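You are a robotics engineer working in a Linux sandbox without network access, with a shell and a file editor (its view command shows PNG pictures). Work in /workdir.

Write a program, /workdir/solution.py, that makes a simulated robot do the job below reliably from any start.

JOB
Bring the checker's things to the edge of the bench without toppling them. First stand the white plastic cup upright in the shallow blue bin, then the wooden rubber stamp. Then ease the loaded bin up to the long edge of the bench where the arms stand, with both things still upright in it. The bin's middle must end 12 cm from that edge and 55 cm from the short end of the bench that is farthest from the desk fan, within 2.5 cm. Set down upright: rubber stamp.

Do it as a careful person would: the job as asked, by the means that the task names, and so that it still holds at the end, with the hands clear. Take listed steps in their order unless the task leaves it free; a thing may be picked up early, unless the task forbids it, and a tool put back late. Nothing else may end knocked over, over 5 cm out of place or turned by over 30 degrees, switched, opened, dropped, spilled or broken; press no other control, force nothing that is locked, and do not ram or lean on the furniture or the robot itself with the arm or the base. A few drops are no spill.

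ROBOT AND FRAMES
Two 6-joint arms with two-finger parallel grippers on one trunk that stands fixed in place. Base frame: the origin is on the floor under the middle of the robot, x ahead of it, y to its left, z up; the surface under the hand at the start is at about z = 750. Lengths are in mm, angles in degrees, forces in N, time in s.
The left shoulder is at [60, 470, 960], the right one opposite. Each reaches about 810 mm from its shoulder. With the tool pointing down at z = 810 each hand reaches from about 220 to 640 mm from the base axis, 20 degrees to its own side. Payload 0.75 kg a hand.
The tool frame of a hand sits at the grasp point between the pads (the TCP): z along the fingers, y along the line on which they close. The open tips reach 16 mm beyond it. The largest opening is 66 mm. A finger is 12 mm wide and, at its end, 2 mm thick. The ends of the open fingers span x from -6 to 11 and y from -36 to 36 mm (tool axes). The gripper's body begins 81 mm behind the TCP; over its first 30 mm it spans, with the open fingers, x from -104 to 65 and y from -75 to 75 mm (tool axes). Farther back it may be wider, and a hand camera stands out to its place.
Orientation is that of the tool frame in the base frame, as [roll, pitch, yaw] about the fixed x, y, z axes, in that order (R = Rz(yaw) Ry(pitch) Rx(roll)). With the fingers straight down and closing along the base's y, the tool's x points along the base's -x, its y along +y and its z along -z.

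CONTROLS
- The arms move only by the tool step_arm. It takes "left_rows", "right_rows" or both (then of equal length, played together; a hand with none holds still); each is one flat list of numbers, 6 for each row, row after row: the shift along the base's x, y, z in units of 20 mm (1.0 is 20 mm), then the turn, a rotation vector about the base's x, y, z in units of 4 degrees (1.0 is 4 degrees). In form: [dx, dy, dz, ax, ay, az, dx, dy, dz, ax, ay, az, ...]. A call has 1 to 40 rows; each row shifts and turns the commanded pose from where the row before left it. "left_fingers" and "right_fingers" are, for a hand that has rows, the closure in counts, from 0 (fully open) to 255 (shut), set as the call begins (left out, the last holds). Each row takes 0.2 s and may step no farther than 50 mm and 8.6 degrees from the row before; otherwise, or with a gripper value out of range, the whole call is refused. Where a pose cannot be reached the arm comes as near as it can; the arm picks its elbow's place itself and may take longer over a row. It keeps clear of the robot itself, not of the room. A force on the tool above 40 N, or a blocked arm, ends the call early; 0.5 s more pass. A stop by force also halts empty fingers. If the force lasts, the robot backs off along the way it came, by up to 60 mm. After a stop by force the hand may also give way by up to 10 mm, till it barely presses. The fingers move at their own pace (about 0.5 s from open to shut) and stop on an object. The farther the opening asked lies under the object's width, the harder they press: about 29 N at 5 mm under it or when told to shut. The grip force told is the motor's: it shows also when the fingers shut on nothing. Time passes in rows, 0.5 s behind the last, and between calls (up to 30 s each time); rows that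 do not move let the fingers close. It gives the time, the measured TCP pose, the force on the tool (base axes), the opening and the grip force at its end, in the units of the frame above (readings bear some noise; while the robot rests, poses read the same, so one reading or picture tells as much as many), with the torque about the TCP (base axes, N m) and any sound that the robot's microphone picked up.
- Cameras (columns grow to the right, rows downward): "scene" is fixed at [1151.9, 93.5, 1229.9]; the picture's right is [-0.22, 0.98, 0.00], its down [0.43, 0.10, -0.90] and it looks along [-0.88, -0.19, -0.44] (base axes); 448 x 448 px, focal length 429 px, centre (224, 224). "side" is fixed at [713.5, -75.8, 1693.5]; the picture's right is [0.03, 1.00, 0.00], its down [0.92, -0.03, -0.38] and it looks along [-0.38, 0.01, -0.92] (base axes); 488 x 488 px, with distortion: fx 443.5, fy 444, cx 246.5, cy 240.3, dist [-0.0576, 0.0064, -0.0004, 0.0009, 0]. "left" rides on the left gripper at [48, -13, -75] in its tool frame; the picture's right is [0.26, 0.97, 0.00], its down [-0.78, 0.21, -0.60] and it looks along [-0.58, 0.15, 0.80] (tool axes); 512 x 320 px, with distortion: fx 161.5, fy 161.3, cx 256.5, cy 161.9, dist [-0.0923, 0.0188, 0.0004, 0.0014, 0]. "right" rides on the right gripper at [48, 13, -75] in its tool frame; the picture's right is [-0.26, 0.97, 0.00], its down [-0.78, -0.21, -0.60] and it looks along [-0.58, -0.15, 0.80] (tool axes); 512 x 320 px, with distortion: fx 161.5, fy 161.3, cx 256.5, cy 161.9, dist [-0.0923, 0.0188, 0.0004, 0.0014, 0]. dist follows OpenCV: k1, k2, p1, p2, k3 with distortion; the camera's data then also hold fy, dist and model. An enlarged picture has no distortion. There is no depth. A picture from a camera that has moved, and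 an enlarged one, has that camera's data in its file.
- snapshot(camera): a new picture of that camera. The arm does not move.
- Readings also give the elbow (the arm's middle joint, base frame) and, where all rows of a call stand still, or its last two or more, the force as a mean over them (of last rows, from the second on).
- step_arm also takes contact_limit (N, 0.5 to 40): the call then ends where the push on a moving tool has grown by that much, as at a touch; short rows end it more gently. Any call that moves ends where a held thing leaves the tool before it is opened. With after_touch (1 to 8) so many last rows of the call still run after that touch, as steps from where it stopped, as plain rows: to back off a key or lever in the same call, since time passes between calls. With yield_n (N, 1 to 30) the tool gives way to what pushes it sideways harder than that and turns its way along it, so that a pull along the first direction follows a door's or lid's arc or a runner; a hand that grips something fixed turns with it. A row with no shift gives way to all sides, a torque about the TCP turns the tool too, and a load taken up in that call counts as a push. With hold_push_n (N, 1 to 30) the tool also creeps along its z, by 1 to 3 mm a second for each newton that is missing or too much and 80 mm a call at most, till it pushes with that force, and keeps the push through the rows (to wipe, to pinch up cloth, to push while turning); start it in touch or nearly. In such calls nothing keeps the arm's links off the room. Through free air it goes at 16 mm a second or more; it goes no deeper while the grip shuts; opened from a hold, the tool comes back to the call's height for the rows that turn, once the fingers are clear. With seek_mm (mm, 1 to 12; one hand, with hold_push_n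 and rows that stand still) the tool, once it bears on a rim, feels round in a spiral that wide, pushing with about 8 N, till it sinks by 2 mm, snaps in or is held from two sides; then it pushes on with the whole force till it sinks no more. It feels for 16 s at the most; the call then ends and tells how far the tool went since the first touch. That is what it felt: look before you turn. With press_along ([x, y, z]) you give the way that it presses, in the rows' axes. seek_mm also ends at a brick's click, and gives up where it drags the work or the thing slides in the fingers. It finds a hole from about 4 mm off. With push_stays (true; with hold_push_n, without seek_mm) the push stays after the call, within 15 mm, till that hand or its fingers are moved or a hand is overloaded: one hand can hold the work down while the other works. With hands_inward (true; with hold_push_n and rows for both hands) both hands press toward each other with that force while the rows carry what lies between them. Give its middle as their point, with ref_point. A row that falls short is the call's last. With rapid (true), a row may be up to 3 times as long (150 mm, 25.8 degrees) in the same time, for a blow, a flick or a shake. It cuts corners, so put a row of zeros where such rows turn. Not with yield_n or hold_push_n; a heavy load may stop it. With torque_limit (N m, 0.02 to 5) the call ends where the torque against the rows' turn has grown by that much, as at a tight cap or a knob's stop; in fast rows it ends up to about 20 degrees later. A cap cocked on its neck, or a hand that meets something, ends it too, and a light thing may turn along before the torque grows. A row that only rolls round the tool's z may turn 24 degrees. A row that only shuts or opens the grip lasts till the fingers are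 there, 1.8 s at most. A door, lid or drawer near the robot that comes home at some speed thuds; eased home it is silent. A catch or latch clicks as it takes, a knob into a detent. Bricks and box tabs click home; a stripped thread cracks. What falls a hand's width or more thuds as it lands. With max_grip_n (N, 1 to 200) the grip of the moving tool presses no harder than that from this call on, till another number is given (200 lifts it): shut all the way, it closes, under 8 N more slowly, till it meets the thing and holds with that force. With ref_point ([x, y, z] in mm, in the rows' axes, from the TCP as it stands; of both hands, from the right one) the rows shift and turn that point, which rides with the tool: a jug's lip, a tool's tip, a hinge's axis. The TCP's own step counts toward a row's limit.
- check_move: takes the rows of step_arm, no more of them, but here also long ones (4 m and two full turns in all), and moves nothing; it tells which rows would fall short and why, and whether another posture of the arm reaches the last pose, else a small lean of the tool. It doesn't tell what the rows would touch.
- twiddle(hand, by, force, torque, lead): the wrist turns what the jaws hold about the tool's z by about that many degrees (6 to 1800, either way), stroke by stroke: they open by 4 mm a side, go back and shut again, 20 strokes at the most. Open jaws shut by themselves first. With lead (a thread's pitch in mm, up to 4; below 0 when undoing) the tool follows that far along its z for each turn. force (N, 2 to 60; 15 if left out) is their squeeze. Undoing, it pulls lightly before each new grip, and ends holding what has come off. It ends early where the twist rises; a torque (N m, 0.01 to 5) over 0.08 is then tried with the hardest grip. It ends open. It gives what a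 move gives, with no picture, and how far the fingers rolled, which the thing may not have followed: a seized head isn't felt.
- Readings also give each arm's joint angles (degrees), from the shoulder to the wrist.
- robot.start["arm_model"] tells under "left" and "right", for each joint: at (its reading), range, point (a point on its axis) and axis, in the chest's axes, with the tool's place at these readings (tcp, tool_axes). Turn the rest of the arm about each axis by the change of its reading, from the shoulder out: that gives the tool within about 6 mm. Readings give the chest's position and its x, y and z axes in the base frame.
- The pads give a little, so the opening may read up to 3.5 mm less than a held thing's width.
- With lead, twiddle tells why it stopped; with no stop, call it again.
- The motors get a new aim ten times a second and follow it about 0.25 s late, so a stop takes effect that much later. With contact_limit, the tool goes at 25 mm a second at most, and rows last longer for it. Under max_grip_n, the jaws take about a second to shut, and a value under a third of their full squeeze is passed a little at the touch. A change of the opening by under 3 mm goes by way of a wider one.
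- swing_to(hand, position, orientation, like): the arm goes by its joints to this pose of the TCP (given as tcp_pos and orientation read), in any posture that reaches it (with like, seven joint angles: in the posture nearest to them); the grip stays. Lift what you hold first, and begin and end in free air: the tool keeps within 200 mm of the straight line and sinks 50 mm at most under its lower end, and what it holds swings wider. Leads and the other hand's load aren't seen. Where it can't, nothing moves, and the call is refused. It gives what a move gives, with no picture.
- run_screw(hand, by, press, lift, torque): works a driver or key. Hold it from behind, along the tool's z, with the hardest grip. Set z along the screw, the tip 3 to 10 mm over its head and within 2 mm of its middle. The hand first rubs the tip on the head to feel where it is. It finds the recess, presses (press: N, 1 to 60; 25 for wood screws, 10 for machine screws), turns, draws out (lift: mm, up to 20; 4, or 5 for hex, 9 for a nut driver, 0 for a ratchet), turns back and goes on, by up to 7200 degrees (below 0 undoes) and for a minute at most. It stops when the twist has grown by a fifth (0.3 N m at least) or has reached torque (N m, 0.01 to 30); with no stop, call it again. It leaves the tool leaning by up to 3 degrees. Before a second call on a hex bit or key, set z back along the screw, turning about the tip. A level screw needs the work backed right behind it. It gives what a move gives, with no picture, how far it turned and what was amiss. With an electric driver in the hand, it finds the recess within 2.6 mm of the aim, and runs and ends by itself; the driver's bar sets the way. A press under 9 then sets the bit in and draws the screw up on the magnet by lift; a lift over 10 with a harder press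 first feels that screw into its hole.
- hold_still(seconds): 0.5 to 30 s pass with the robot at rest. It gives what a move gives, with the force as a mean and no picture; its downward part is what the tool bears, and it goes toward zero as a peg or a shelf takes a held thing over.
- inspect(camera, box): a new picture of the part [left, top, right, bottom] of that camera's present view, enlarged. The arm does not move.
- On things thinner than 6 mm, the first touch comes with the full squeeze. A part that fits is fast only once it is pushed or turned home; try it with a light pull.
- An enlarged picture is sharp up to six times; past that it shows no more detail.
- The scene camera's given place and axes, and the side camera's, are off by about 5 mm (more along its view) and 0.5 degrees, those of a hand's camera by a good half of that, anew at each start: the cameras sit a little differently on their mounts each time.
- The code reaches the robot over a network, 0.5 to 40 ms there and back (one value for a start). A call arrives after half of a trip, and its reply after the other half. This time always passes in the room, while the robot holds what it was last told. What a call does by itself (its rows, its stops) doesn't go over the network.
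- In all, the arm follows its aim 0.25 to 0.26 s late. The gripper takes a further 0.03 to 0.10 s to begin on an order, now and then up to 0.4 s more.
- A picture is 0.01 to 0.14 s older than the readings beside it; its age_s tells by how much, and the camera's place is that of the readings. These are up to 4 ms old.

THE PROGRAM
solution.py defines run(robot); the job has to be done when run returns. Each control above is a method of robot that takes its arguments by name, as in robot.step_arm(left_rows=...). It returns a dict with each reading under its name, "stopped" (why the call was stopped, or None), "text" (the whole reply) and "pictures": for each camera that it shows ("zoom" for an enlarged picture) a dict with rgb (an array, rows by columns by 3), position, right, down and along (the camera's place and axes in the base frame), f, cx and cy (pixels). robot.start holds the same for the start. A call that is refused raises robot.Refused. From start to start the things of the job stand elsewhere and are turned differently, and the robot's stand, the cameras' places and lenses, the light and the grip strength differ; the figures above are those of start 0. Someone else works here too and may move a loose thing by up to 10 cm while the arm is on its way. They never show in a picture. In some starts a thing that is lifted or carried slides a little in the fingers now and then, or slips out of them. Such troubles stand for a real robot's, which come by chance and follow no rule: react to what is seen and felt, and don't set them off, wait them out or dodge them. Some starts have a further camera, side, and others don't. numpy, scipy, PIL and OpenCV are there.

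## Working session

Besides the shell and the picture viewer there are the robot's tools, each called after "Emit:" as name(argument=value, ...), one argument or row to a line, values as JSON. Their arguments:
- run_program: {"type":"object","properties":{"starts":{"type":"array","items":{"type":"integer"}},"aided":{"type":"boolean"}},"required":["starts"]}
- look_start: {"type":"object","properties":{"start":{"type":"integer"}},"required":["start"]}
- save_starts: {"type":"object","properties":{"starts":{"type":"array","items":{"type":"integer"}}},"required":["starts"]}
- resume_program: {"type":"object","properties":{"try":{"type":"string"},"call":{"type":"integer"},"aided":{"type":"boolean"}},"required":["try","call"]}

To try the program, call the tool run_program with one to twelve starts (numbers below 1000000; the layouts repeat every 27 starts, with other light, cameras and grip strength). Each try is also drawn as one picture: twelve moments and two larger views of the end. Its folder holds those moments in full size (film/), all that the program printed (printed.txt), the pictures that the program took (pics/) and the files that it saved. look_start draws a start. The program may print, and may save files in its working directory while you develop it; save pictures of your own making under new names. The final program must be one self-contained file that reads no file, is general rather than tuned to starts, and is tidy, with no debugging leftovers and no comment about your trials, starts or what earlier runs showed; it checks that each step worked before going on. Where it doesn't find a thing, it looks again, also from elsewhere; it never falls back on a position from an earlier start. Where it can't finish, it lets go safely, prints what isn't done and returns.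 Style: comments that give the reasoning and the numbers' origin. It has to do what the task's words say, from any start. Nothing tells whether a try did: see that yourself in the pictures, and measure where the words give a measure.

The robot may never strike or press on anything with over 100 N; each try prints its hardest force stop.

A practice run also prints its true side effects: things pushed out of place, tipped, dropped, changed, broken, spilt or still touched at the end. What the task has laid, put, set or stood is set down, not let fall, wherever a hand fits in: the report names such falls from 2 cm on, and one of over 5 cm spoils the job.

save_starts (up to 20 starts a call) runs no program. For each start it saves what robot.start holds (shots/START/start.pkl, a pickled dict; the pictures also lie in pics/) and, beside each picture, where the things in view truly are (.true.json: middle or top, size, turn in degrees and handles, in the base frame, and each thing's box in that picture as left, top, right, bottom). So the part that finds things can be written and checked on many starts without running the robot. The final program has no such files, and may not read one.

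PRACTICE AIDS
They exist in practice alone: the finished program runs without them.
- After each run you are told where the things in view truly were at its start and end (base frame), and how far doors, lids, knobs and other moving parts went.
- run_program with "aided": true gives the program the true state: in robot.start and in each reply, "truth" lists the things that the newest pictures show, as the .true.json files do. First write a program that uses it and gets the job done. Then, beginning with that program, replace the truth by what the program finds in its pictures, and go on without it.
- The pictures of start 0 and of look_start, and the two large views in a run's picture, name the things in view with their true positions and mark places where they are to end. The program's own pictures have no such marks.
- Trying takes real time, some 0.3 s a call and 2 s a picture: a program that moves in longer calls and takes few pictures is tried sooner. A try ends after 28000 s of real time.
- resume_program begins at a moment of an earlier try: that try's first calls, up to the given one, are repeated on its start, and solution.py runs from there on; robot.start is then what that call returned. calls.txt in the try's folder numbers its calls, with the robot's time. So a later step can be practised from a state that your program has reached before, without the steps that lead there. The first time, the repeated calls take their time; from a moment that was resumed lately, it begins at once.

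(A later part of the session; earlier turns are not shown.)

View /workdir/v/b.png

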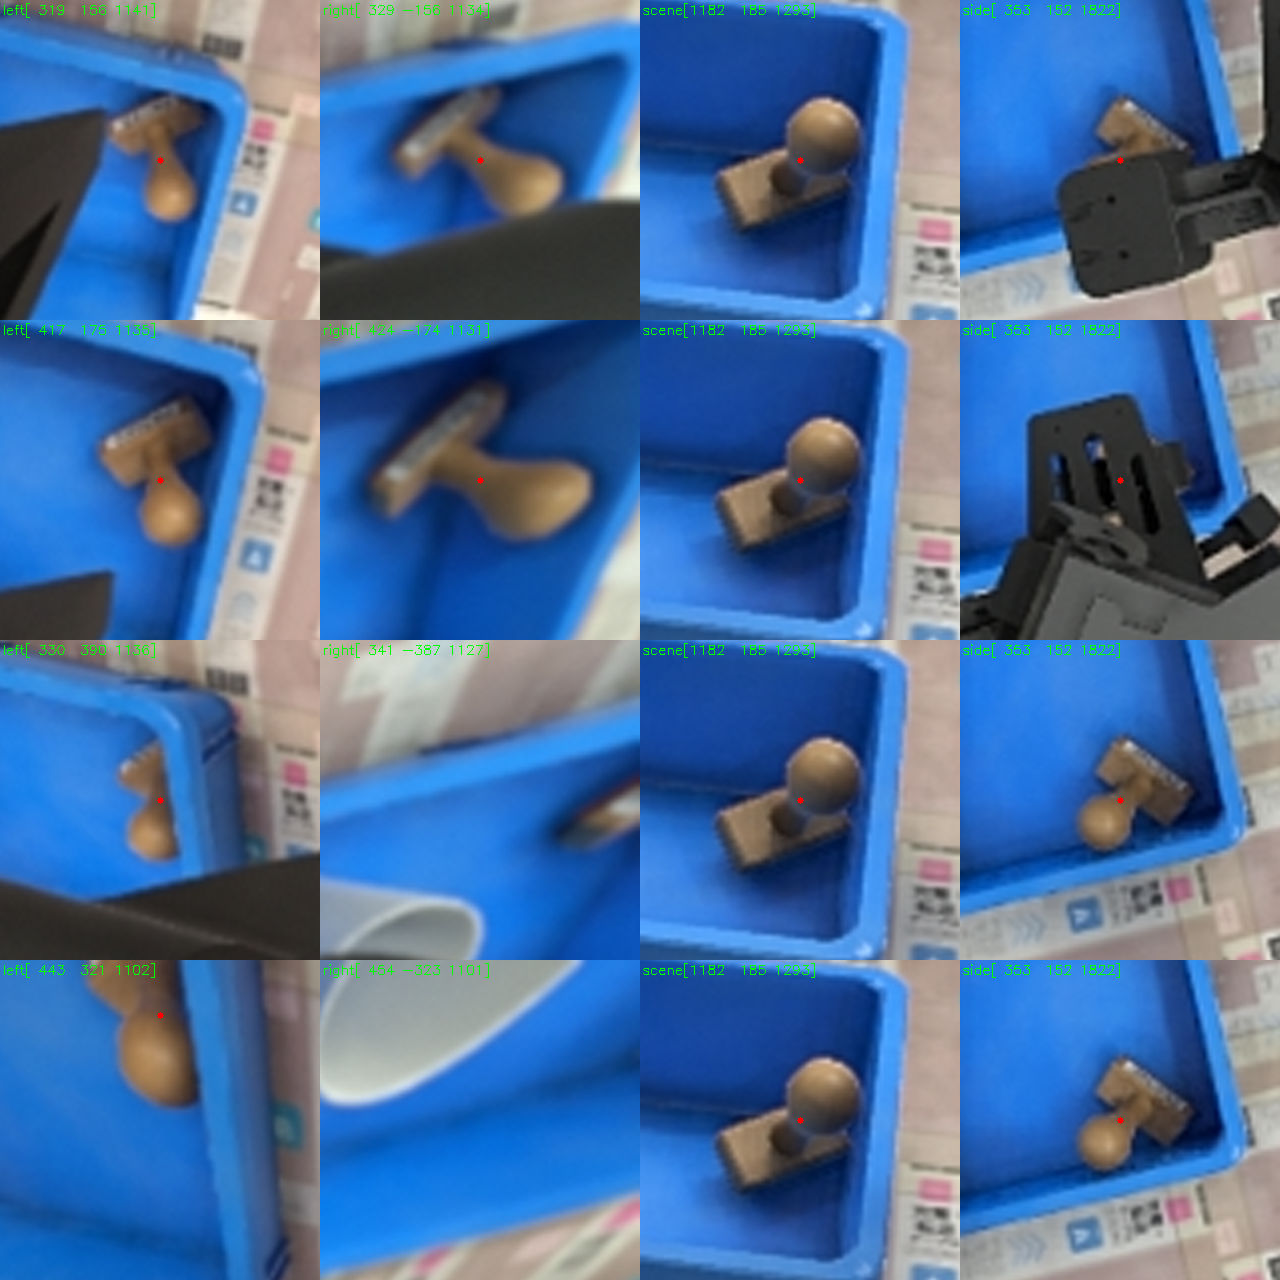

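View /workdir/v/a.png

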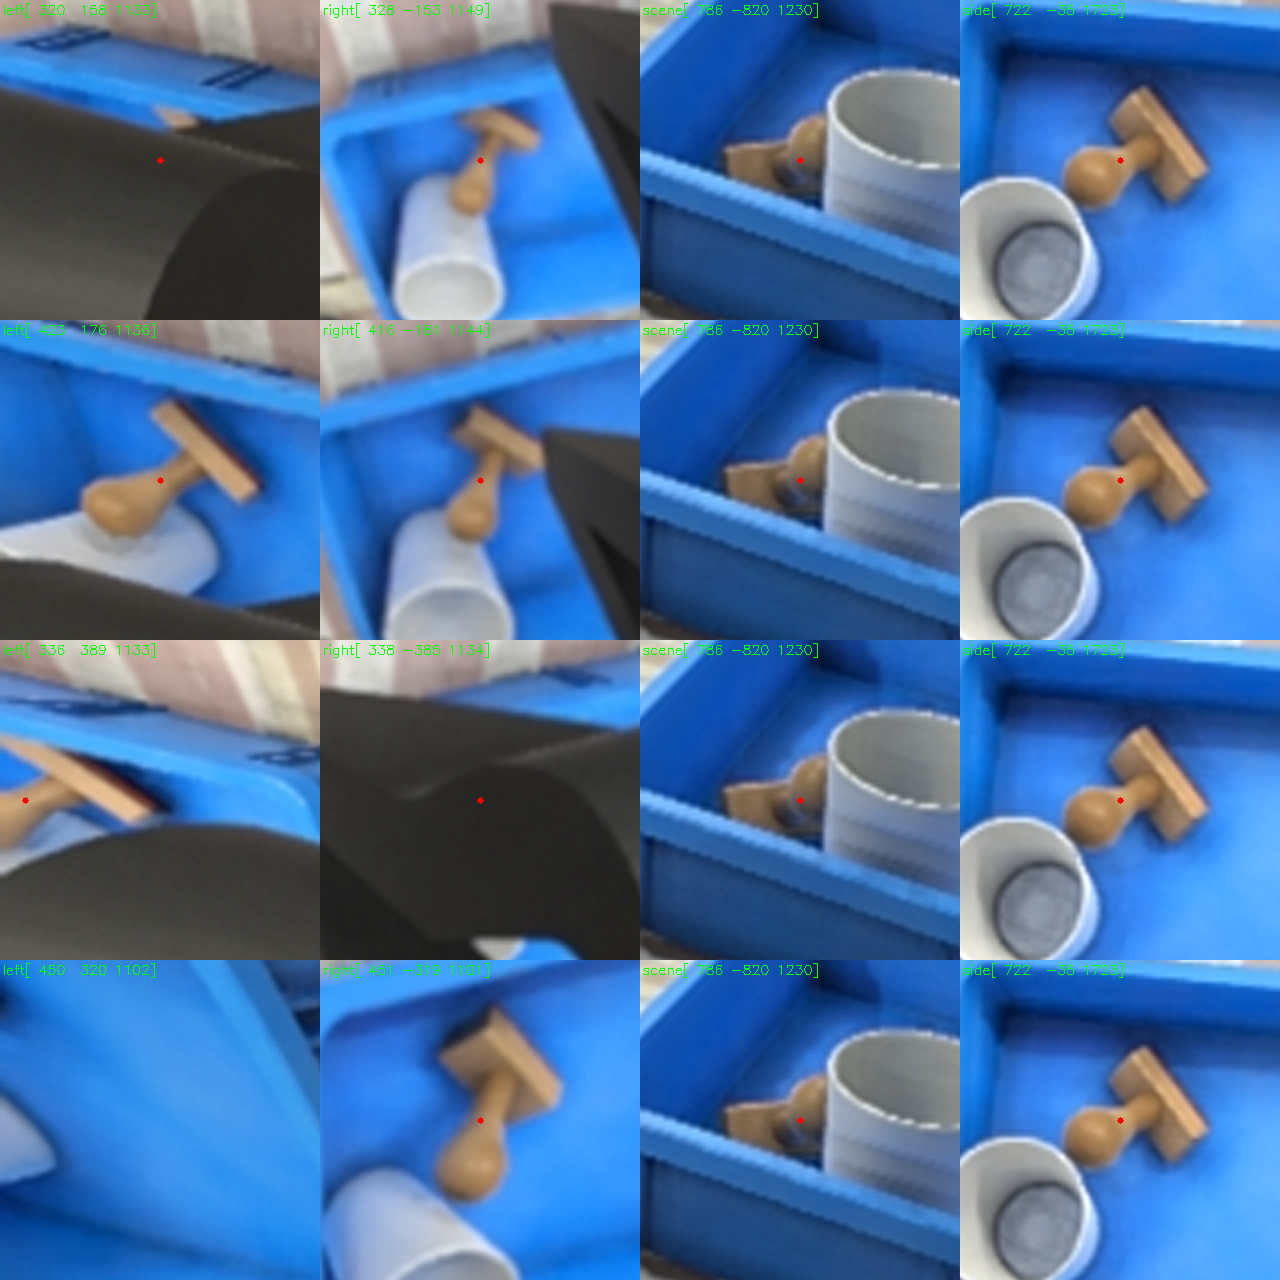

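```bash
cd /workdir; cat src/p7_plan.py
```

```text
# ---------------------------------------------------------------------------------------------------------------------
# Planning: which hand, which grip, which spot
# ---------------------------------------------------------------------------------------------------------------------

# Upper arm and forearm add up to 606 mm; at 597 the elbow is still bent by 20 degrees.
STRETCH = 597.0
# With the TCP this high the fingertips pass over 30 mm above a standing cup.
TRAVEL_Z = 900.0
# The deepest grip puts the fingertips 50 mm past the top of a thing; this far back they are clear of it.
NEAR = 56.0
# The jaws' opening round a thing: 10 mm or more to either side of what they grip.
OPENING = {CUP: 36.0, STAMP: 52.0, BIN: 40.0}
# Carried this high, a thing passes 20 mm over the cup, the tallest thing about the bin.
CARRY = CUP_TOP + 20
# A thing that is stood up where it lies dips by 20 mm as it turns; this lift keeps it off the bench.
RIGHTING_LIFT = 35.0
# A grip comes out up to 3 mm off its plan, and must still do then.
SLACK = 3.0
TURNS = turn(np.outer(np.radians(np.arange(0, 360, 15)), UP))

# A pose of the tool, and the jaws' opening on the way to it.
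# Costs are squared shares of what is comfortable, so that they can be added up.
Way = collections.namedtuple("Way", "cost arm R p gap")
# A place for a thing's foot, and the orientations it may have there: unless given, upright and turned any way.
Spot = collections.namedtuple("Spot", "cost p turns", defaults=[TURNS])


def box_points(*spans):
    """A grid of points, at most 13 mm apart, in the box with these spans in x, y and z."""
    return list(itertools.product(*(np.linspace(low, high, int((high - low) / 13) + 2) for low, high in spans)))


def gripper_points(arm, gap):
    """Points on the hand, in tool axes. The outer sizes are from the robot's data, the rest from pictures of it."""
    points = []
    for z in np.arange(16, -70, -8):
        # Over its first 56 mm a finger's face widens from 12 to 50 mm, and its narrow back rises from 3 to 24 mm.
        swell = min((16 - z) / 56, 1)
        for half_width, y in ((6 + 19 * swell, gap / 2), (6 + 4 * swell, gap / 2 + 3 + 21 * swell)):
            points += itertools.product(np.linspace(-half_width, half_width, 5), (-y, y), [z])
    camera_y = arm.mount_p[1]
    rail = box_points((-25, 25), (-75, 75), (-82, -70))
    camera = box_points((45, 65), (camera_y - 10, camera_y + 10), (-85, -73))
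    stalk = box_points((25, 45), (camera_y - 5, camera_y + 5), (-84, -78))
    bracket = box_points((-104, -50), (-25, 25), (-105, -81))
    motor = box_points((-30, 30), (-30, 30), (-140, -100))
    return np.array(points + rail + camera + stalk + bracket + motor)


def cup_radius(height):
    """The radius of the middle of the cup's wall, which is 1.6 mm thick."""
    return CUP_RADIUS - 0.8 - (CUP_TOP - height) * np.tan(CUP_TAPER)


def distance_to(thing, points):
    """Roughly how far each point is from the thing; the cup and the bin are hollow."""
    local = thing.local(points)
    if thing.shape is BIN:
        beyond = (np.abs(local[:, :2]) - BIN_SIZE / 2).max(1)
        walls = np.maximum(np.abs(beyond + BIN_LIP / 2) - BIN_LIP / 2, local[:, 2] - BIN_TOP)
        return np.minimum(walls, np.maximum(beyond, local[:, 2] - BIN_FLOOR))
    if thing.shape is CUP:
        beyond = np.hypot(local[:, 0], local[:, 1]) - cup_radius(local[:, 2])
        return np.maximum(np.abs(beyond), np.abs(local[:, 2] - CUP_TOP / 2) - CUP_TOP / 2)
    return thing.outside_by(points)


def clearance(points, things):
    """The least distance of the points from the bench, the robot's table and the things."""
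    # Nothing reaches higher than the cup, so higher points need not be tried.
    points = points[points[:, 2] < BENCH_Z + CARRY]
    gaps = [points[:, 2] - BENCH_Z, np.maximum(points[:, 0] - TABLE_X, points[:, 2] - TABLE_Z)]
    return np.min(gaps + [distance_to(thing, points) for thing in things], initial=np.inf)


def way_back(thing):
    """The direction in which the fingers leave a thing: out of the cup's mouth, else upward."""
    return thing.R[:, 2] if thing.shape is CUP else UP


def hover_over(p, lift=NEAR + 20, back=UP):
    """The place at travelling height from which the hand comes down to a grip."""
    return np.r_[(p + NEAR * back)[:2], max(p[2] + lift, TRAVEL_Z)]


def choose(arm, options, gap, things, lift=NEAR + 20, back=UP, slack=0.0):
    """The cheapest option (cost, R, p) that the arm reaches, also from above, without touching the things.

    With slack, so many more mm of room and of reach must be left."""
    if not options:
        return None
    cost, R, p = map(np.array, zip(*options))
    above = np.array([hover_over(each, lift, back) for each in p])
    stretch = np.maximum(arm.stretch(R, p), arm.stretch(R, above))
    roll = wrapped(yaw_of(R) - arm.bearing(p))
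    # A stretched arm sags, and a wrist rolled by over 150 degrees is at its limit.
    cost = cost + 3 * ramp(stretch, 540, STRETCH) ** 2 + (roll / np.radians(90)) ** 2
    hand = gripper_points(arm, gap)
    path = np.r_[np.outer(np.linspace(0, NEAR, 5), back), [NEAR * back + 20 * UP]]
    for k in np.argsort(cost):
        # 5 mm is twice the error of the taught arm; 8 degrees leave each joint room for corrections.
        if (stretch[k] < STRETCH - slack and abs(roll[k]) < np.radians(150)
                and clearance((hand @ R[k].T + p[k] + path[:, None]).reshape(-1, 3), things) > 5 + slack
                and arm.solve([R[k], R[k]], [p[k], above[k]])[1].min() > 8
                and not arm.held_back(R[k], above[k], p[k])):
            return Way(cost[k], arm, R[k], p[k], gap)
    return None


def cheapest(ways):
    return min(filter(None, ways), key=lambda way: way.cost, default=None)


def grips_on(shape, lying):
    """Poses (cost, R, p) of the tool in the thing's frame. Tilting the tool lengthens its reach.

    A lying thing is taken aslant, so that the hand is above the bench both before and after it is stood up."""
    # Beyond 50 degrees the inner finger would foul the cup's mouth; beyond 110 the hand would meet the stamp's block.
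    most = 110 if lying and shape is STAMP else 50
    for tilt in [*range(-most, -39, 10), *range(40, most + 1, 10)] if lying else range(0, most + 1, 10):
        R, cost = pointing(0, tilt), (tilt / 20) ** 2
        if shape is CUP:
            # The cup is wider than the jaws open, so they pinch its wall, 33 mm deep, with either finger inside.
            height = CUP_TOP + 17 * R[2, 2]
            for side in (1, -1):
                yield cost, turn([-side * CUP_TAPER, 0, 0]) @ R, np.array([0, side * cup_radius(height), height])
        elif lying:
            # The knob's middle is 15 mm over the bench, so the fingertips get only 7 mm past it.
            yield cost, R, KNOB_HEIGHT * UP - 9 * R[:, 2]
        else:
            # Deep in the fingers and toward their upper edge, the knob can slide down by over 20 mm and stay held.
            yield cost, R, (KNOB_HEIGHT - 8) * UP + 13 * R[:, 2]
            # Shallower grips hold less surely, but reach farther and keep the hand higher over the bin's wall.
            yield cost + 3, R, (KNOB_HEIGHT - 8) * UP + 3 * R[:, 2]
            yield cost + 6, R, (KNOB_HEIGHT - 5) * UP - 2 * R[:, 2]


def plan_setting(arm, R, p, gap, spots, others, slack):
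    """The best way to set a thing, held at (R, p) in its own frame, on one of the spots."""
    options = [(spot.cost, about @ R, spot.p + about @ p) for spot in spots for about in spot.turns]
    return choose(arm, options, gap, others, CARRY, slack=slack)


def grips_toward(arms, shape, spots, others, slack=SLACK, lying=False):
    """The grips (ways in the thing's frame) with which a hand can stand the thing on one of the spots."""
    grips = []
    for arm, (cost, R, p) in itertools.product(arms, grips_on(shape, lying)):
        setting = plan_setting(arm, R, p, OPENING[shape], spots, others, slack)
        if setting:
            grips.append(Way(cost + setting.cost, arm, R, p, setting.gap))
    return grips


def plan_taking(thing, grips, others, slack=0.0):
    """The best way to take the thing with one of the grips, turned about the thing's axis as suits the arm."""
    # The turns count from the way up, or the jaws might not close level on a lying thing.
    axes = thing.R @ turn(UP * np.arctan2(thing.R[2, 1], thing.R[2, 0]) * thing.lying) @ TURNS
    best = None
    for cost, arm, R, p, gap in sorted(grips, key=lambda grip: grip.cost):
        # The taking only adds to a grip's cost, so dearer grips than the best way need not be tried.
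        if best is None or cost < best.cost:
            options = [(cost, about @ R, thing.p + about @ p) for about in axes]
            best = cheapest([best, choose(arm, options, gap, others, back=way_back(thing), slack=slack)])
    return best


def room_round(place, things):
    """The room between the things and a cup, the wider of the two, stood at the place."""
    ring = place + lathe([(34, 15), (34, 40)], 12)
    return min([distance_to(thing, ring).min() for thing in things], default=np.inf)


def free_in_bin(bin_, others, along=range(-88, 89, 22)):
    """Spots on the bin's floor, 15 mm or more from its walls, at these places along its length."""
    spots = []
    for offset in itertools.product(range(-40, 41, 20), along, [BIN_FLOOR]):
        place = bin_.placed(offset)
        room = room_round(place, [other for other in others if other is not bin_])
        if room > 20:
            spots.append(Spot(2 * ramp(room, 60, 20), place))
    return spots


def spots_in_bin(arms, shape, things):
    """The stamp may stand on any free spot. The cup goes to the end away from the stamp, which need not then be
    carried over it, and each of its spots bears the cost of the stamp's way in."""
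    bin_ = things[BIN]
    if shape is STAMP:
        return free_in_bin(bin_, [things[CUP]])
    stamp = things[STAMP].middle
    away = (bin_ if over_bin(bin_, stamp) else things[CUP]).p - stamp
    end = np.copysign(88, away @ bin_.R[:, 1])
    spots = []
    for spot in free_in_bin(bin_, [things[STAMP]], [end]):
        loaded = [bin_, Thing(CUP, np.eye(3), spot.p)]
        # Twice the slack, since the cup too will come out a little off; 20 is above the cost of any grip.
        grip = cheapest(grips_toward(arms, STAMP, free_in_bin(bin_, loaded), loaded, 2 * SLACK))
        spots.append(Spot(spot.cost + (grip.cost if grip else 20), spot.p))
    return spots


def plan_transfer(arms, thing, onward, others, lane_x):
    """How to take a standing thing, and the spots on the bench to stand it on first, if no onward grip can take it.

    Such relay spots lie in the bare lane along the near edge that the bin is to slide through."""
    direct = plan_taking(thing, onward, others)
    # Gripping twice is worth it only if it spares the arm both its full stretch (3) and a tilt of 40 degrees (4).
    detour = 7
    if direct and direct.cost < cheapest(onward).cost + detour:
        return direct, None
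    spots = []
    for x, y in itertools.product((lane_x - 20, lane_x + 30), range(-200, 201, 50)):
        place = np.array([x, y, BENCH_Z])
        if room_round(place, others) > 40:
            again = plan_taking(Thing(thing.shape, np.eye(3), place), onward, others)
            if again:
                spots.append(Spot(again.cost + detour, place))
    relay = plan_taking(thing, grips_toward(arms, thing.shape, spots, others), others)
    best = cheapest([direct, relay])
    if best is None:
        raise Trouble(f"no hand can bring the {thing.shape.name} to the bin")
    return best, None if best is direct else spots


def plan_righting(arms, thing, others):
    """How to take a lying thing so as to stand it up where it lies, if there is room, and the spots for that."""
    places = [np.r_[thing.middle[:2] + offset, BENCH_Z] for offset in itertools.product((-30, 0, 30), repeat=2)]
    # The bench begins some 50 mm beyond the robot's table, and the thing must stand well on it.
    spots = [Spot(np.sum((place - thing.middle)[:2] ** 2) / 50 ** 2, place)
             for place in places if room_round(place, others) > 30 and place[0] > TABLE_X + 100]
    return plan_taking(thing, grips_toward(arms, thing.shape, spots, others, lying=True), others), spots


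def neck_grips(arms):
    """Grips on a lying stamp's neck, for where the jaws have no room to open round its knob.

    They open by 7 mm to either side, reach 5 mm past the neck's axis, and lean away from the block if at all."""
    for arm, lean, side in itertools.product(arms, (0, 10, 20), (1, -1)):
        R = pointing(0, side * (90 - lean))
        yield Way((lean / 20) ** 2, arm, R, NECK_HEIGHT * UP - 11 * R[:, 2], 28.0)


def plan_laying_clear(arms, thing, others, lane_x):
    """How to take a lying thing, best from straight above, and spots in the lane where it could then be stood up."""
    # The tool's lean from the vertical counts by its sine, which is 0.35 for 20 degrees.
    grips = [Way((R[2, 2] / 0.35) ** 2, arm, R, p, OPENING[thing.shape])
             for arm in arms for _, R, p in grips_on(thing.shape, True)]
    way, spots = plan_taking(thing, grips, others), []
    if way is None and thing.shape is STAMP:
        # As the last means, this grip may come so near to the bin's wall that it brushes it.
        way = plan_taking(thing, neck_grips(arms), others, -SLACK)
    places = [np.array([lane_x, way.arm.side * y, BENCH_Z]) for y in (200, 300, 400)] if way else []
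    for place, about in itertools.product([each for each in places if room_round(each, others) > 40][:1], TURNS[::2]):
        turned = thing.moved(about, 0)
        laid = turned.moved(np.eye(3), place - np.r_[turned.middle[:2], turned.lowest])
        righting, _ = plan_righting(arms, laid, others)
        if righting:
            spots.append(Spot(righting.cost, laid.p, [laid.R]))
    return way if spots else None, spots


def pinches_on(bin_, shift):
    """Poses (cost, R, p) that pinch the bin's rim. Best is to pull it by its leading wall, in line with its middle."""
    for k, sign in itertools.product((0, 1), (1, -1)):
        normal, along = sign * bin_.R[:, k], bin_.R[:, 1 - k]
        # 75 mm along a wall the fingers are still clear of the rounded corner.
        for offset, flip, tilt in itertools.product(range(-75, 76, 15), (1, -1), range(-20, 31, 10)):
            place = normal * (BIN_SIZE[k] - BIN_LIP) / 2 + along * offset
            lever = np.cross(place, unit(shift))[2]
            cost = (lever / 25) ** 2 + 6 * (place @ shift < 0) + (tilt / 20) ** 2
            if cost < 12:
                yaw = np.degrees(np.arctan2(*(flip * normal)[1::-1])) - 90
                # The rim is a band 15 mm high, and the pads cover all of it.
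                yield cost, pointing(yaw, tilt), bin_.p + place + (BIN_TOP - 12) * UP


def plan_slide(arms, bin_, goal, things):
    """How to pinch the bin, and how far to slide it: first out from among the things behind, then along the edge."""
    shift = np.r_[goal - bin_.p[:2], 0]
    toward_robot = min((sign * bin_.R[:, k] for k in (0, 1) for sign in (1, -1)), key=lambda axis: axis[0])
    if shift @ toward_robot > 40:
        shift = toward_robot * (shift @ toward_robot)
    # If no hand reaches all the way with ease, one goes part of it.
    plans = []
    for arm, share in itertools.product(arms, (1, 0.75, 0.5, 0.3)):
        options = [(cost + 12 * (1 - share), R, p) for cost, R, p in pinches_on(bin_, shift)
                   if arm.stretch(R, p + share * shift) < STRETCH]
        way = choose(arm, options, OPENING[BIN], things)
        if way:
            plans.append((way, share * shift))
    if not plans:
        raise Trouble("no hand can slide the bin")
    return min(plans, key=lambda plan: plan[0].cost)
```

```bash
cd /workdir; cat src/p4_arm.py src/p5_room.py src/p6_bench.py
```

```text
# ---------------------------------------------------------------------------------------------------------------------
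# The arms
# ---------------------------------------------------------------------------------------------------------------------

# From the robot's data: the largest opening, the time of a row, and the tool's axes when it points down.
FULL_GAP, ROW_SECONDS = 66.0, 0.2
TOOL_DOWN = np.diag([-1.0, 1.0, -1.0])
# Of the seven joint readings the third has no range: the arms have six joints.
JOINTS = [0, 1, 3, 4, 5, 6]
# The sharp corner of each open fingertip in tool axes, as the hand cameras see it.
FINGERTIPS = np.array([[7.5, -33.7, 16.5], [7.5, 33.7, 16.5]])
# From the point where the wrist's three axes meet to the TCP, by the arm's model.
WRIST = 200.0
# The joints' friction reads as a force on the tool, the more so the straighter the arm. With the wrist farther
# than this from the shoulder, the elbow is bent by under 45 degrees and that force can reach the robot's stop of 40 N.
EASY_STRETCH = 560.0
# The robot's own table: its front edge and its top.
TABLE_X, TABLE_Z = 165.0, 838.0


class Trouble(Exception):
    """A step did not work out."""


def wrapped(angle):
    return (angle + np.pi) % (2 * np.pi) - np.pi


def pointing(yaw, tilt=0.0):
    """The tool straight down, tilted forward about its closing line, then turned about the vertical (degrees)."""
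    return turn(UP * np.radians(yaw)) @ turn([0, -np.radians(tilt), 0]) @ TOOL_DOWN


def yaw_of(R):
    """The tool's turn about the vertical, taken from its closing line."""
    return np.arctan2(-R[..., 0, 1], R[..., 1, 1])


class Arm:
    """One arm. Its readings are off by some degrees, so its true pose comes from a model taught by its camera."""

    def __init__(self, robot, name, readings):
        self.robot, self.name, self.readings = robot, name, readings
        model, chest = robot.start["arm_model"][name], np.array(robot.start["chest position"])
        axes = np.array(robot.start["chest axes"])
        self.points = chest + np.array(model["point"])[JOINTS] @ axes
        self.axes = unit(np.array(model["axis"])[JOINTS] @ axes)
        self.zero = np.radians(model["at"])[JOINTS]
        self.limits = np.radians(model["range"])[JOINTS]
        # Asked to bend its wrist past straight, the robot rolls the forearm over instead and then runs into the
        # joints' ends. So the wrist keeps to its own side of straight, and the forearm to a quarter turn either way.
        self.limits[3], self.limits[4, 0] = np.radians((-90, 90)), 0
        self.tool = (np.array(model["tool_axes"]) @ axes).T, chest + np.array(model["tcp"]) @ axes
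        self.shoulder = self.points[1]
        self.side = np.sign(self.shoulder[1])
        # The camera's mount in tool axes, as the robot's data give it.
        right, along = unit(np.array([0.256 * self.side, 0.967, 0])), np.array([-0.577, 0.153 * self.side, 0.803])
        along = unit(along - right * (along @ right))
        self.mount_R = np.array([right, np.cross(along, right), along]).T
        self.mount_p = np.array([48.3, -12.8 * self.side, -75.1])
        # Six joint offsets, then a shift and a turn of the whole arm.
        self.errors = np.zeros(12)
        self.sightings = []

    @property
    def joints(self):
        return np.radians(self.readings[self.name + "_joint angles"])[JOINTS]

    @property
    def gap(self):
        return self.readings[self.name + "_finger_gap"]

    @property
    def upward_force(self):
        return self.readings[self.name + "_wrist_force"][2]

    def chain(self, joints):
        """Tool axes, TCP and Jacobian for each row of joint angles."""
        joints = np.atleast_2d(joints)
        R, t = np.tile(np.eye(3), (len(joints), 1, 1)), np.zeros((len(joints), 3))
        points, axes = [], []
        for k in range(6):
            points.append(R @ self.points[k] + t)
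            axes.append(R @ self.axes[k])
            R = R @ turn(np.outer(joints[:, k] - self.zero[k], self.axes[k]))
            t = points[-1] - R @ self.points[k]
        p = R @ self.tool[1] + t
        columns = [np.c_[np.cross(axis, p - point), axis] for point, axis in zip(points, axes)]
        return R @ self.tool[0], p, np.stack(columns, -1)

    def truly(self, joints):
        """The same with the errors that the camera has taught."""
        R, p, slope = self.chain(joints + self.errors[:6])
        whole = turn(self.errors[9:])
        return whole @ R, p @ whole.T + self.errors[6:9], slope

    @property
    def pose(self):
        R, p, _ = self.truly(self.joints)
        return R[0], p[0]

    @property
    def camera_pose(self):
        R, p = self.pose
        return R @ self.mount_R, p + R @ self.mount_p

    def hide_in(self, view):
        """Masks the gripper's body and the forearm in another camera's view: lit, they are too grey to tell."""
        R, p = self.pose
        # The body's size is from the robot's data; the links are some 90 mm thick.
        ball = lathe([(25, -38), (45, 0), (25, 38)], 8)
        wrist, elbow = p - WRIST * R[:, 2], np.array(self.readings[self.name + "_elbow"])
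        body = np.array(list(itertools.product((-104, 65), (-75, 75), (-81, -135)))) @ R.T + p
        view.hide([body, np.r_[ball + p - 125 * R[:, 2], ball + wrist], np.r_[ball + wrist, ball + elbow]])

    def find_mount(self, views):
        """Corrects the camera's place on the gripper by where it sees the open fingertips."""
        # Only what rides with the camera stays black, under 0.4 of the cloth's light, in all of its pictures.
        bright = np.max([view.rgb.max(2) / view.level for view in views], 0).astype(np.float32)
        soft = cv2.GaussianBlur(ramp(bright, 0.3, 0.55), (0, 0), 0.8)
        black = np.argwhere(opened(bright < 0.42, 1))[:, ::-1]
        eye = copy.copy(views[0])
        eye.R, eye.C = self.mount_R, self.mount_p
        seen = []
        for tip in FINGERTIPS:
            expected = eye.project(tip)
            way = eye.project(tip + [2, -np.sign(tip[1]), 2]) - expected
            # The tip is the black pixel farthest that way, within the 22 pixels that the mount could be off by.
            near = black[np.linalg.norm(black - expected, axis=1) < 22]
            if not len(near):
                return
            corner = near[(near @ way).argmax()].astype(np.float32).reshape(1, 1, 2)
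            seen.append(cv2.cornerSubPix(soft, corner, (4, 4), (-1, -1), (3, 30, 0.01)).ravel())

        def misses(shift):
            """Half a pixel of measuring error weighs as much as 3 mm of mounting error."""
            return np.r_[(eye.project(FINGERTIPS - shift) - seen).ravel() / 0.5, shift / 3]

        # A fit that is off by several times these errors has mistaken something else for a tip.
        best = optimize.least_squares(misses, np.zeros(3))
        if best.cost < 10:
            self.mount_p = self.mount_p + best.x

    def learn(self, view):
        """Adds a picture whose true camera pose is known, and fits the errors to all such pictures."""
        self.sightings.append((view.joints, view.R, view.C))
        joints, camera_R, camera_p = map(np.array, zip(*self.sightings))
        seen_R = camera_R @ self.mount_R.T
        seen_p = camera_p - seen_R @ self.mount_p
        # A sighting is good to 1 mm and 0.2 degrees.
        weights = np.tile(np.repeat([1.0, np.radians(0.2)], 3) ** -2, (len(joints), 1))
        # Sag and play vary with the posture, so the newest counts most.
        weights[-1] *= 8
        # The joints are off by some 3 degrees, the map by 4 mm and half a degree.
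        trust = np.repeat([np.radians(3), np.radians(3), 4.0, np.radians(0.5)], 3) ** -2
        for _ in range(4):
            R, p, slope = self.truly(joints)
            miss = np.c_[seen_p - p, rotvec_of(seen_R @ R.transpose(0, 2, 1))]
            whole = np.tile(np.eye(6), (len(joints), 1, 1))
            whole[:, :3, 3:] = np.cross(p[:, None], np.eye(3))
            slope = np.concatenate([slope, whole], 2)
            self.errors += np.linalg.solve(np.einsum("nij,ni,nik->jk", slope, weights, slope) + np.diag(trust),
                                           np.einsum("nij,ni,ni->j", slope, weights, miss) - trust * self.errors)

    def stretch(self, R, p):
        """How far the wrist is from the shoulder with the tool at this pose."""
        return np.linalg.norm(p - WRIST * R[..., 2] - self.shoulder, axis=-1)

    def eased(self, R, p):
        """The tool's orientation, leaned about the TCP as far as it takes for an easy stretch."""
        excess = max(self.stretch(R, p) - EASY_STRETCH, 0)
        return turn(unit(np.cross(self.shoulder - p, R[:, 2])) * excess / WRIST) @ R

    def bearing(self, p):
        """The direction of a place from the shoulder, seen from above."""
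        return np.arctan2(*(p - self.shoulder).T[1::-1])

    def heading(self, R, p):
        """The tool's yaw, counted so that it jumps only where the wrist's roll ends: facing its own shoulder."""
        return self.bearing(p) + wrapped(yaw_of(R) - self.bearing(p))

    def solve(self, R, p):
        """Joint readings that put the tool truly at each pose, and the degrees left to a joint's limit."""
        R, p = np.reshape(R, (-1, 3, 3)), np.reshape(p, (-1, 3))
        joints = np.tile(self.zero, (len(p), 1))
        # The search begins from the start posture, swung and rolled toward the pose.
        swing = self.bearing(p) - self.bearing(self.tool[1])
        joints[:, 0] += swing * np.sign(self.axes[0, 2])
        joints[:, 5] += (yaw_of(R) - yaw_of(self.tool[0]) - swing) * np.sign(self.axes[5, 2])
        # A radian of turn weighs as much as the 200 mm from the wrist to the TCP.
        scale = np.repeat([1.0, 200.0], 3)
        for _ in range(25):
            now_R, now_p, slope = self.truly(joints)
            miss = np.c_[p - now_p, rotvec_of(R @ now_R.transpose(0, 2, 1))] * scale
            if np.abs(miss).max() < 0.05:
                break
            # Damped Newton steps of 0.4 radians at most stay in the same posture of the arm.
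            slope = slope * scale[:, None]
            normal = slope.transpose(0, 2, 1) @ slope + 100 * np.eye(6)
            step = np.linalg.solve(normal, slope.transpose(0, 2, 1) @ miss[..., None])[..., 0]
            joints += step / np.maximum(1, np.abs(step).max(1, keepdims=True) / 0.4)
        joints = wrapped(joints)
        spare = np.degrees(np.minimum(joints - self.limits[:, 0], self.limits[:, 1] - joints).min(1))
        return joints, np.where(np.abs(miss).max(1) < 1, spare, -np.inf)

    def rows_to(self, R, p, count):
        """Rows that start and end softly and take the tool straight to a true pose."""
        (from_R, to_R), (from_p, to_p), _ = self.chain(np.r_[[self.joints], self.solve(R, p)[0]])
        # The turn is split in two, so that the spin about the vertical goes the way round that the wrist allows.
        spin = self.heading(to_R, to_p) - self.heading(from_R, from_p)
        lean = rotvec_of(turn(-spin * UP) @ to_R @ from_R.T)
        pace = np.minimum(np.minimum(np.arange(count), np.arange(count)[::-1]) + 1, 3)
        share = np.r_[0, np.cumsum(pace) / pace.sum()]
        way = turn(np.outer(share * spin, UP)) @ turn(np.outer(share, lean))
        turns = np.degrees(rotvec_of(way[1:] @ way[:-1].transpose(0, 2, 1)))
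        # Rows count in units of 20 mm and 4 degrees.
        return np.c_[np.outer(np.diff(share), to_p - from_p) / 20, turns / 4]

    def rows_needed(self, R, p, speed):
        """How many rows a move takes at this speed (mm/s); a call has room for 38 and the two still ones."""
        now_R, now_p = self.pose
        spin = self.heading(R, p) - self.heading(now_R, now_p)
        angle = np.degrees(abs(spin) + np.linalg.norm(rotvec_of(turn(-spin * UP) @ R @ now_R.T)))
        # 6.5 degrees keeps a row under its limit of 8.6; the soft start and end add two rows.
        steady = max(np.linalg.norm(p - now_p) / (speed * ROW_SECONDS), angle / 6.5)
        return 1 if steady < 0.7 else int(min(steady + 3, 38))

    def held_back(self, R, above, p):
        """Whether the robot would stop the way down from above to the pose, as too near to its own body."""
        # Beyond 100 mm from its table, neither fingers nor wrist are in question.
        if min(p[0], (p - WRIST * R[:, 2])[0]) > TABLE_X + 100:
            return False
        # The command may have to lead the tool by 4 mm, down and toward the robot.
        rows = np.r_[self.rows_to(R, above, 4).ravel(), (p - above - [4, 0, 4]) / 20, 0, 0, 0]
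        return "robot's body" in self.robot.check_move(**{self.name + "_rows": rows.tolist()})["text"]

    def step(self, **arguments):
        """One call of step_arm. Gives why it was stopped, if it was."""
        try:
            reply = self.robot.step_arm(**arguments)
        except self.robot.Refused as refusal:
            raise Trouble(f"a move was refused: {refusal}") from refusal
        self.readings.update(reply)
        return reply["stopped"]

    def off(self, R, p):
        """How far the tool is from a pose: mm, with a degree counted as 1.5 mm (the length of a held thing)."""
        now_R, now_p = self.pose
        return max(np.linalg.norm(p - now_p), 1.5 * np.degrees(np.linalg.norm(rotvec_of(R @ now_R.T))))

    def move(self, R, p, speed=170, within=15.0, tries=4):
        """Goes straight to a true pose. The soft joints fall short, so it adds the rest till it is within reach."""
        for _ in range(tries):
            go_together({self: (R, p)}, speed)
            if self.off(R, p) < within:
                break

    def fingers(self, gap):
        """Opens or shuts to that gap. Four still rows give the fingers their 0.5 s and the delay before it."""
        counts = int(round(255 * (1 - gap / FULL_GAP)))
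        # A stop by force halts the fingers too, but also takes the strain off the arm, so it is worth repeating.
        for _ in range(3):
            stopped = self.step(**{self.name + "_rows": [0] * 24, self.name + "_fingers": counts})
            if not stopped:
                return
        raise Trouble(f"the fingers were stopped: {stopped}")


def go_together(poses, speed=170):
    """One call that moves each arm to its pose. Two still rows at the end let the lagging joints arrive."""
    # On a nearly straight arm a stop by force may be friction alone, so there it is believed only the second time.
    straight = any(max(arm.stretch(*arm.pose), arm.stretch(*pose)) > EASY_STRETCH for arm, pose in poses.items())
    for _ in range(2 if straight else 1):
        count = max(arm.rows_needed(*pose, speed) for arm, pose in poses.items())
        stopped = next(iter(poses)).step(**{arm.name + "_rows": arm.rows_to(*pose, count).ravel().tolist() + [0] * 12
                                            for arm, pose in poses.items()})
        if not stopped:
            return
        if "force" not in stopped:
            break
    raise Trouble(f"a move was stopped: {stopped}")


# ---------------------------------------------------------------------------------------------------------------------
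# The cameras, tied to the map
# ---------------------------------------------------------------------------------------------------------------------

class Mosaic:
    """The plans of the survey blended into one, each cell mostly from the views that show it sharpest."""

    def __init__(self, views):
        total = self.detail = self.light = 0
        for view in views:
            plan = Plan(view)
            weight = cv2.blur((plan.valid * plan.sharpness ** 3).astype(np.float32), (5, 5)) * plan.valid
            total = total + weight
            self.detail = self.detail + plan.detail * weight[..., None]
            self.light = self.light + np.log(plan.rgb.max(2) / np.float32(view.level) + 0.05) * weight
        self.valid = total > 0
        self.detail /= total[..., None] + 1e-9
        self.light /= total + 1e-9


class Room:
    """The robot's two arms and its cameras, all tied to one map of the bench."""

    def __init__(self, robot):
        self.robot = robot
        readings = dict(robot.start)
        self.arms = {name: Arm(robot, name, readings) for name in ("left", "right")}
        self.fixed = [name for name in robot.start["pictures"] if name not in self.arms]
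        self.reference, self.mosaic = {}, None

    def snapshot(self, camera):
        """A new picture with its camera's pose as read."""
        white = self.reference[camera].white if camera in self.reference else (0.0, 0.0)
        view = View(self.robot.snapshot(camera=camera)["pictures"][camera], camera, white)
        if camera in self.arms:
            view.joints = self.arms[camera].joints
        return view

    def both_to(self, x, y, z, yaw=0, tilt=0):
        """The left hand to this pose and the right one to its mirror image."""
        go_together({arm: (pointing(arm.side * yaw, tilt), np.array([x, arm.side * y, z], float))
                     for arm in self.arms.values()})

    def survey(self, height):
        """Pictures the bench from above with both hands, and finds from the cloth's print where they truly were."""
        views = []
        # These places span each arm's reach, so that its errors show, and their pictures overlap by over half.
        for x, y in ((340, 160), (460, 200), (480, 430), (290, 400), (310, 600)):
            self.both_to(x, y, height)
            views += [self.snapshot(name) for name in self.arms]
        views += [self.snapshot(name) for name in self.fixed]
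        # 24 mm is under half the cloth's stripe period; one hand's views err alike, so they are tied first.
        tie_views(views, 24, same_camera=True)
        tie_views(views, 24)
        tie_views(views, 8)
        self.mosaic = Mosaic(views)
        self.balance(views, white_of)
        for camera, arm in self.arms.items():
            own = [view for view in views if view.camera == camera]
            arm.find_mount(own)
            arm.sightings = []
            for view in own:
                arm.learn(view)
        return views

    def balance(self, views, white_from):
        """Sets each camera's white, for these views and for all later ones."""
        for camera in list(self.arms) + self.fixed:
            own = [view for view in views if view.camera == camera]
            white = white_from(own)
            for view in own:
                view.balance(white)
            self.reference[camera] = own[-1]

    def picture(self, camera):
        """A new picture with its camera's true pose."""
        view, known = self.snapshot(camera), self.reference[camera]
        view.R, view.C = known.R, known.C
        if camera in self.fixed:
            for arm in self.arms.values():
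                arm.hide_in(view)
        else:
            arm = self.arms[camera]
            view.R, view.C = view.R0, view.C0 = arm.camera_pose
            # The taught arm is good to 3 mm and 0.6 degrees, which shifts the print by 14 mm at the very most.
            view.doubt = (3.0, 0.6)
            here, there = match_plans(Plan(view), self.mosaic, 14)
            # With little cloth in view, as down in the bin, the taught arm alone is the better guide.
            if len(here) >= 20:
                adjust([view], [(view, view.rays_to(here), None, there)])
                arm.learn(view)
        return view

    def pictures(self, *arms):
        """New pictures from these hands and from the fixed cameras."""
        return [self.picture(camera) for camera in [arm.name for arm in arms] + self.fixed]

    def from_both_hands(self, *pose):
        self.both_to(*pose)
        return [self.picture(camera) for camera in self.arms]


# ---------------------------------------------------------------------------------------------------------------------
# The bin's goal: the fan and the bench's edges
# ---------------------------------------------------------------------------------------------------------------------

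# The measures that the job gives.
GOAL_FROM_EDGE, GOAL_FROM_END = 120.0, 550.0


def fan_evidence(view):
    """How fan-like each place on the bench looks in this view (0 to 1).

    The fan is a white foot 170 mm across, with the pink cloth round it and blue blades 265 mm above it."""
    places = np.array(list(itertools.product(range(250, 1000, 15), range(-1300, 1300, 15), [BENCH_Z])))
    red, yellow, _ = view.tints

    def share(image, profile):
        """The image's mean on these rings (radius, height) round each place; half of them must be in view."""
        uv = view.project(places[:, None] + lathe(profile, 12))
        seen = view.shows(uv, view.clear)
        return (sample(image.astype(np.float32), uv) * seen).sum(1) / np.maximum(seen.sum(1), 6 * len(profile))

    foot = share(likeness(view, CUP), [(40, 25), (65, 20)])
    cloth = share(ramp(red, 0.04, 0.1), [(110, 0), (135, 0)])
    blades = share(ramp(red + yellow, -0.12, -0.3), [(r, z) for r in (20, 50) for z in (205, 235, 265, 295)])
    # The cloth is half pink, and wires and gaps leave a third of the head blue.
    return np.minimum(foot, np.minimum(cloth / 0.5, blades / 0.33))


def edge_points(mosaic, starts, outward):
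    """Where the cloth gives way to the floor, going outward from each of these points in a lane 60 mm wide."""
    lane = np.outer(np.arange(700), outward)[:, None] + np.outer(np.arange(-30, 31, CELL), [-outward[1], outward[0]])
    points = []
    for start in starts:
        cells = (start + lane - PLAN_ORIGIN)[..., ::-1] / CELL
        # The median across the lane ignores the print; where most of the lane is unseen, it is not a number.
        light = np.where(sample(mosaic.valid.astype(np.float32), cells) < 1, np.nan, sample(mosaic.light, cells))
        profile = np.sort(light, 1)[:, light.shape[1] // 2]
        # Pink and white are equally bright in their red. The floor is darker by 0.35 or more, 18 mm past the edge
        # at the latest, and unlike a dark thing on the bench it stays so for the next 160 mm.
        beyond = np.fmax.reduce(np.lib.stride_tricks.sliding_window_view(profile[18:], 160), 1)
        drops = np.flatnonzero(profile[:len(beyond)] - beyond > 0.22)
        if len(drops):
            # Shade on the cloth draws the drop out inward, so the edge is taken two thirds of the way down.
            stretch = profile[drops[0]:drops[0] + 26]
            lower = stretch < (stretch[0] + 2 * np.nanmin(stretch)) / 3
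            points.append(start + (drops[0] + lower.argmax() - 0.5) * outward)
    return np.reshape(points, (-1, 2))


def line_through(points, normals):
    """The line (outward normal, offset) with one of these normals that many points lie on, to within 4 mm."""
    offsets = np.array(normals) @ points.T
    agree = np.clip(1 - ((offsets[:, :, None] - offsets[:, None]) / 4) ** 2, 0, 1)
    support = agree.sum(2)
    if support.max(initial=0) < 4:
        raise Trouble("the bench's edge is not to be seen")
    k = support.max(1).argmax()
    # Tape along the edge can make a second line farther in, so of two strong lines the outer one counts.
    i = np.where(support[k] > 0.6 * support.max(), offsets[k], -np.inf).argmax()
    return normals[k], np.median(offsets[k, np.abs(offsets[k] - offsets[k, i]) < 6])


def side_without_fan(room):
    """+1 if the fan stands at the bench's right end, -1 if at its left. Each hand looks out toward its own end."""
    evidence = []
    poses = (340, 430, 1100, 58, 55), (330, 560, 1110, 52, 52), (380, 480, 1130, 40, 55), (300, 520, 1130, 70, 50)
    for pose in poses:
        evidence.append([fan_evidence(view) for view in room.from_both_hands(*pose)])
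        # Averaged place by place, since chance likenesses do not line up from two viewpoints.
        left, right = np.mean(evidence, 0).max(1)
        # It takes two viewpoints, about half of a perfect match, and a clear lead over the other end.
        if len(evidence) > 1 and max(left, right) > 0.45 and min(left, right) < 0.7 * max(left, right):
            return 1 if right > left else -1
    raise Trouble("the fan is not to be seen")


def find_goal(views, side):
    """Where the bin's middle is to end, from the bench's near edge and its end on the given side."""
    mosaic = Mosaic(views)
    # The near edge is sought from the middle of the hands' reach, the end from 400 mm out to that side.
    points = edge_points(mosaic, [(450, y) for y in range(-570, 571, 30)], np.array([-1, 0]))
    # The robot faces the bench, to within 3 degrees, and the bench is square-cornered.
    normals = [-np.array([np.cos(a), np.sin(a)]) for a in np.radians(np.arange(-3, 3.01, 0.1))]
    near, edge = line_through(points[points[:, 0] > TABLE_X + 10], normals)
    outward = side * np.array([near[1], -near[0]])
    points = edge_points(mosaic, [(edge - depth) * near + 400 * outward for depth in range(45, 400, 30)], outward)
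    _, end = line_through(points, [outward])
    return (edge - GOAL_FROM_EDGE) * near + (end - GOAL_FROM_END) * outward
```

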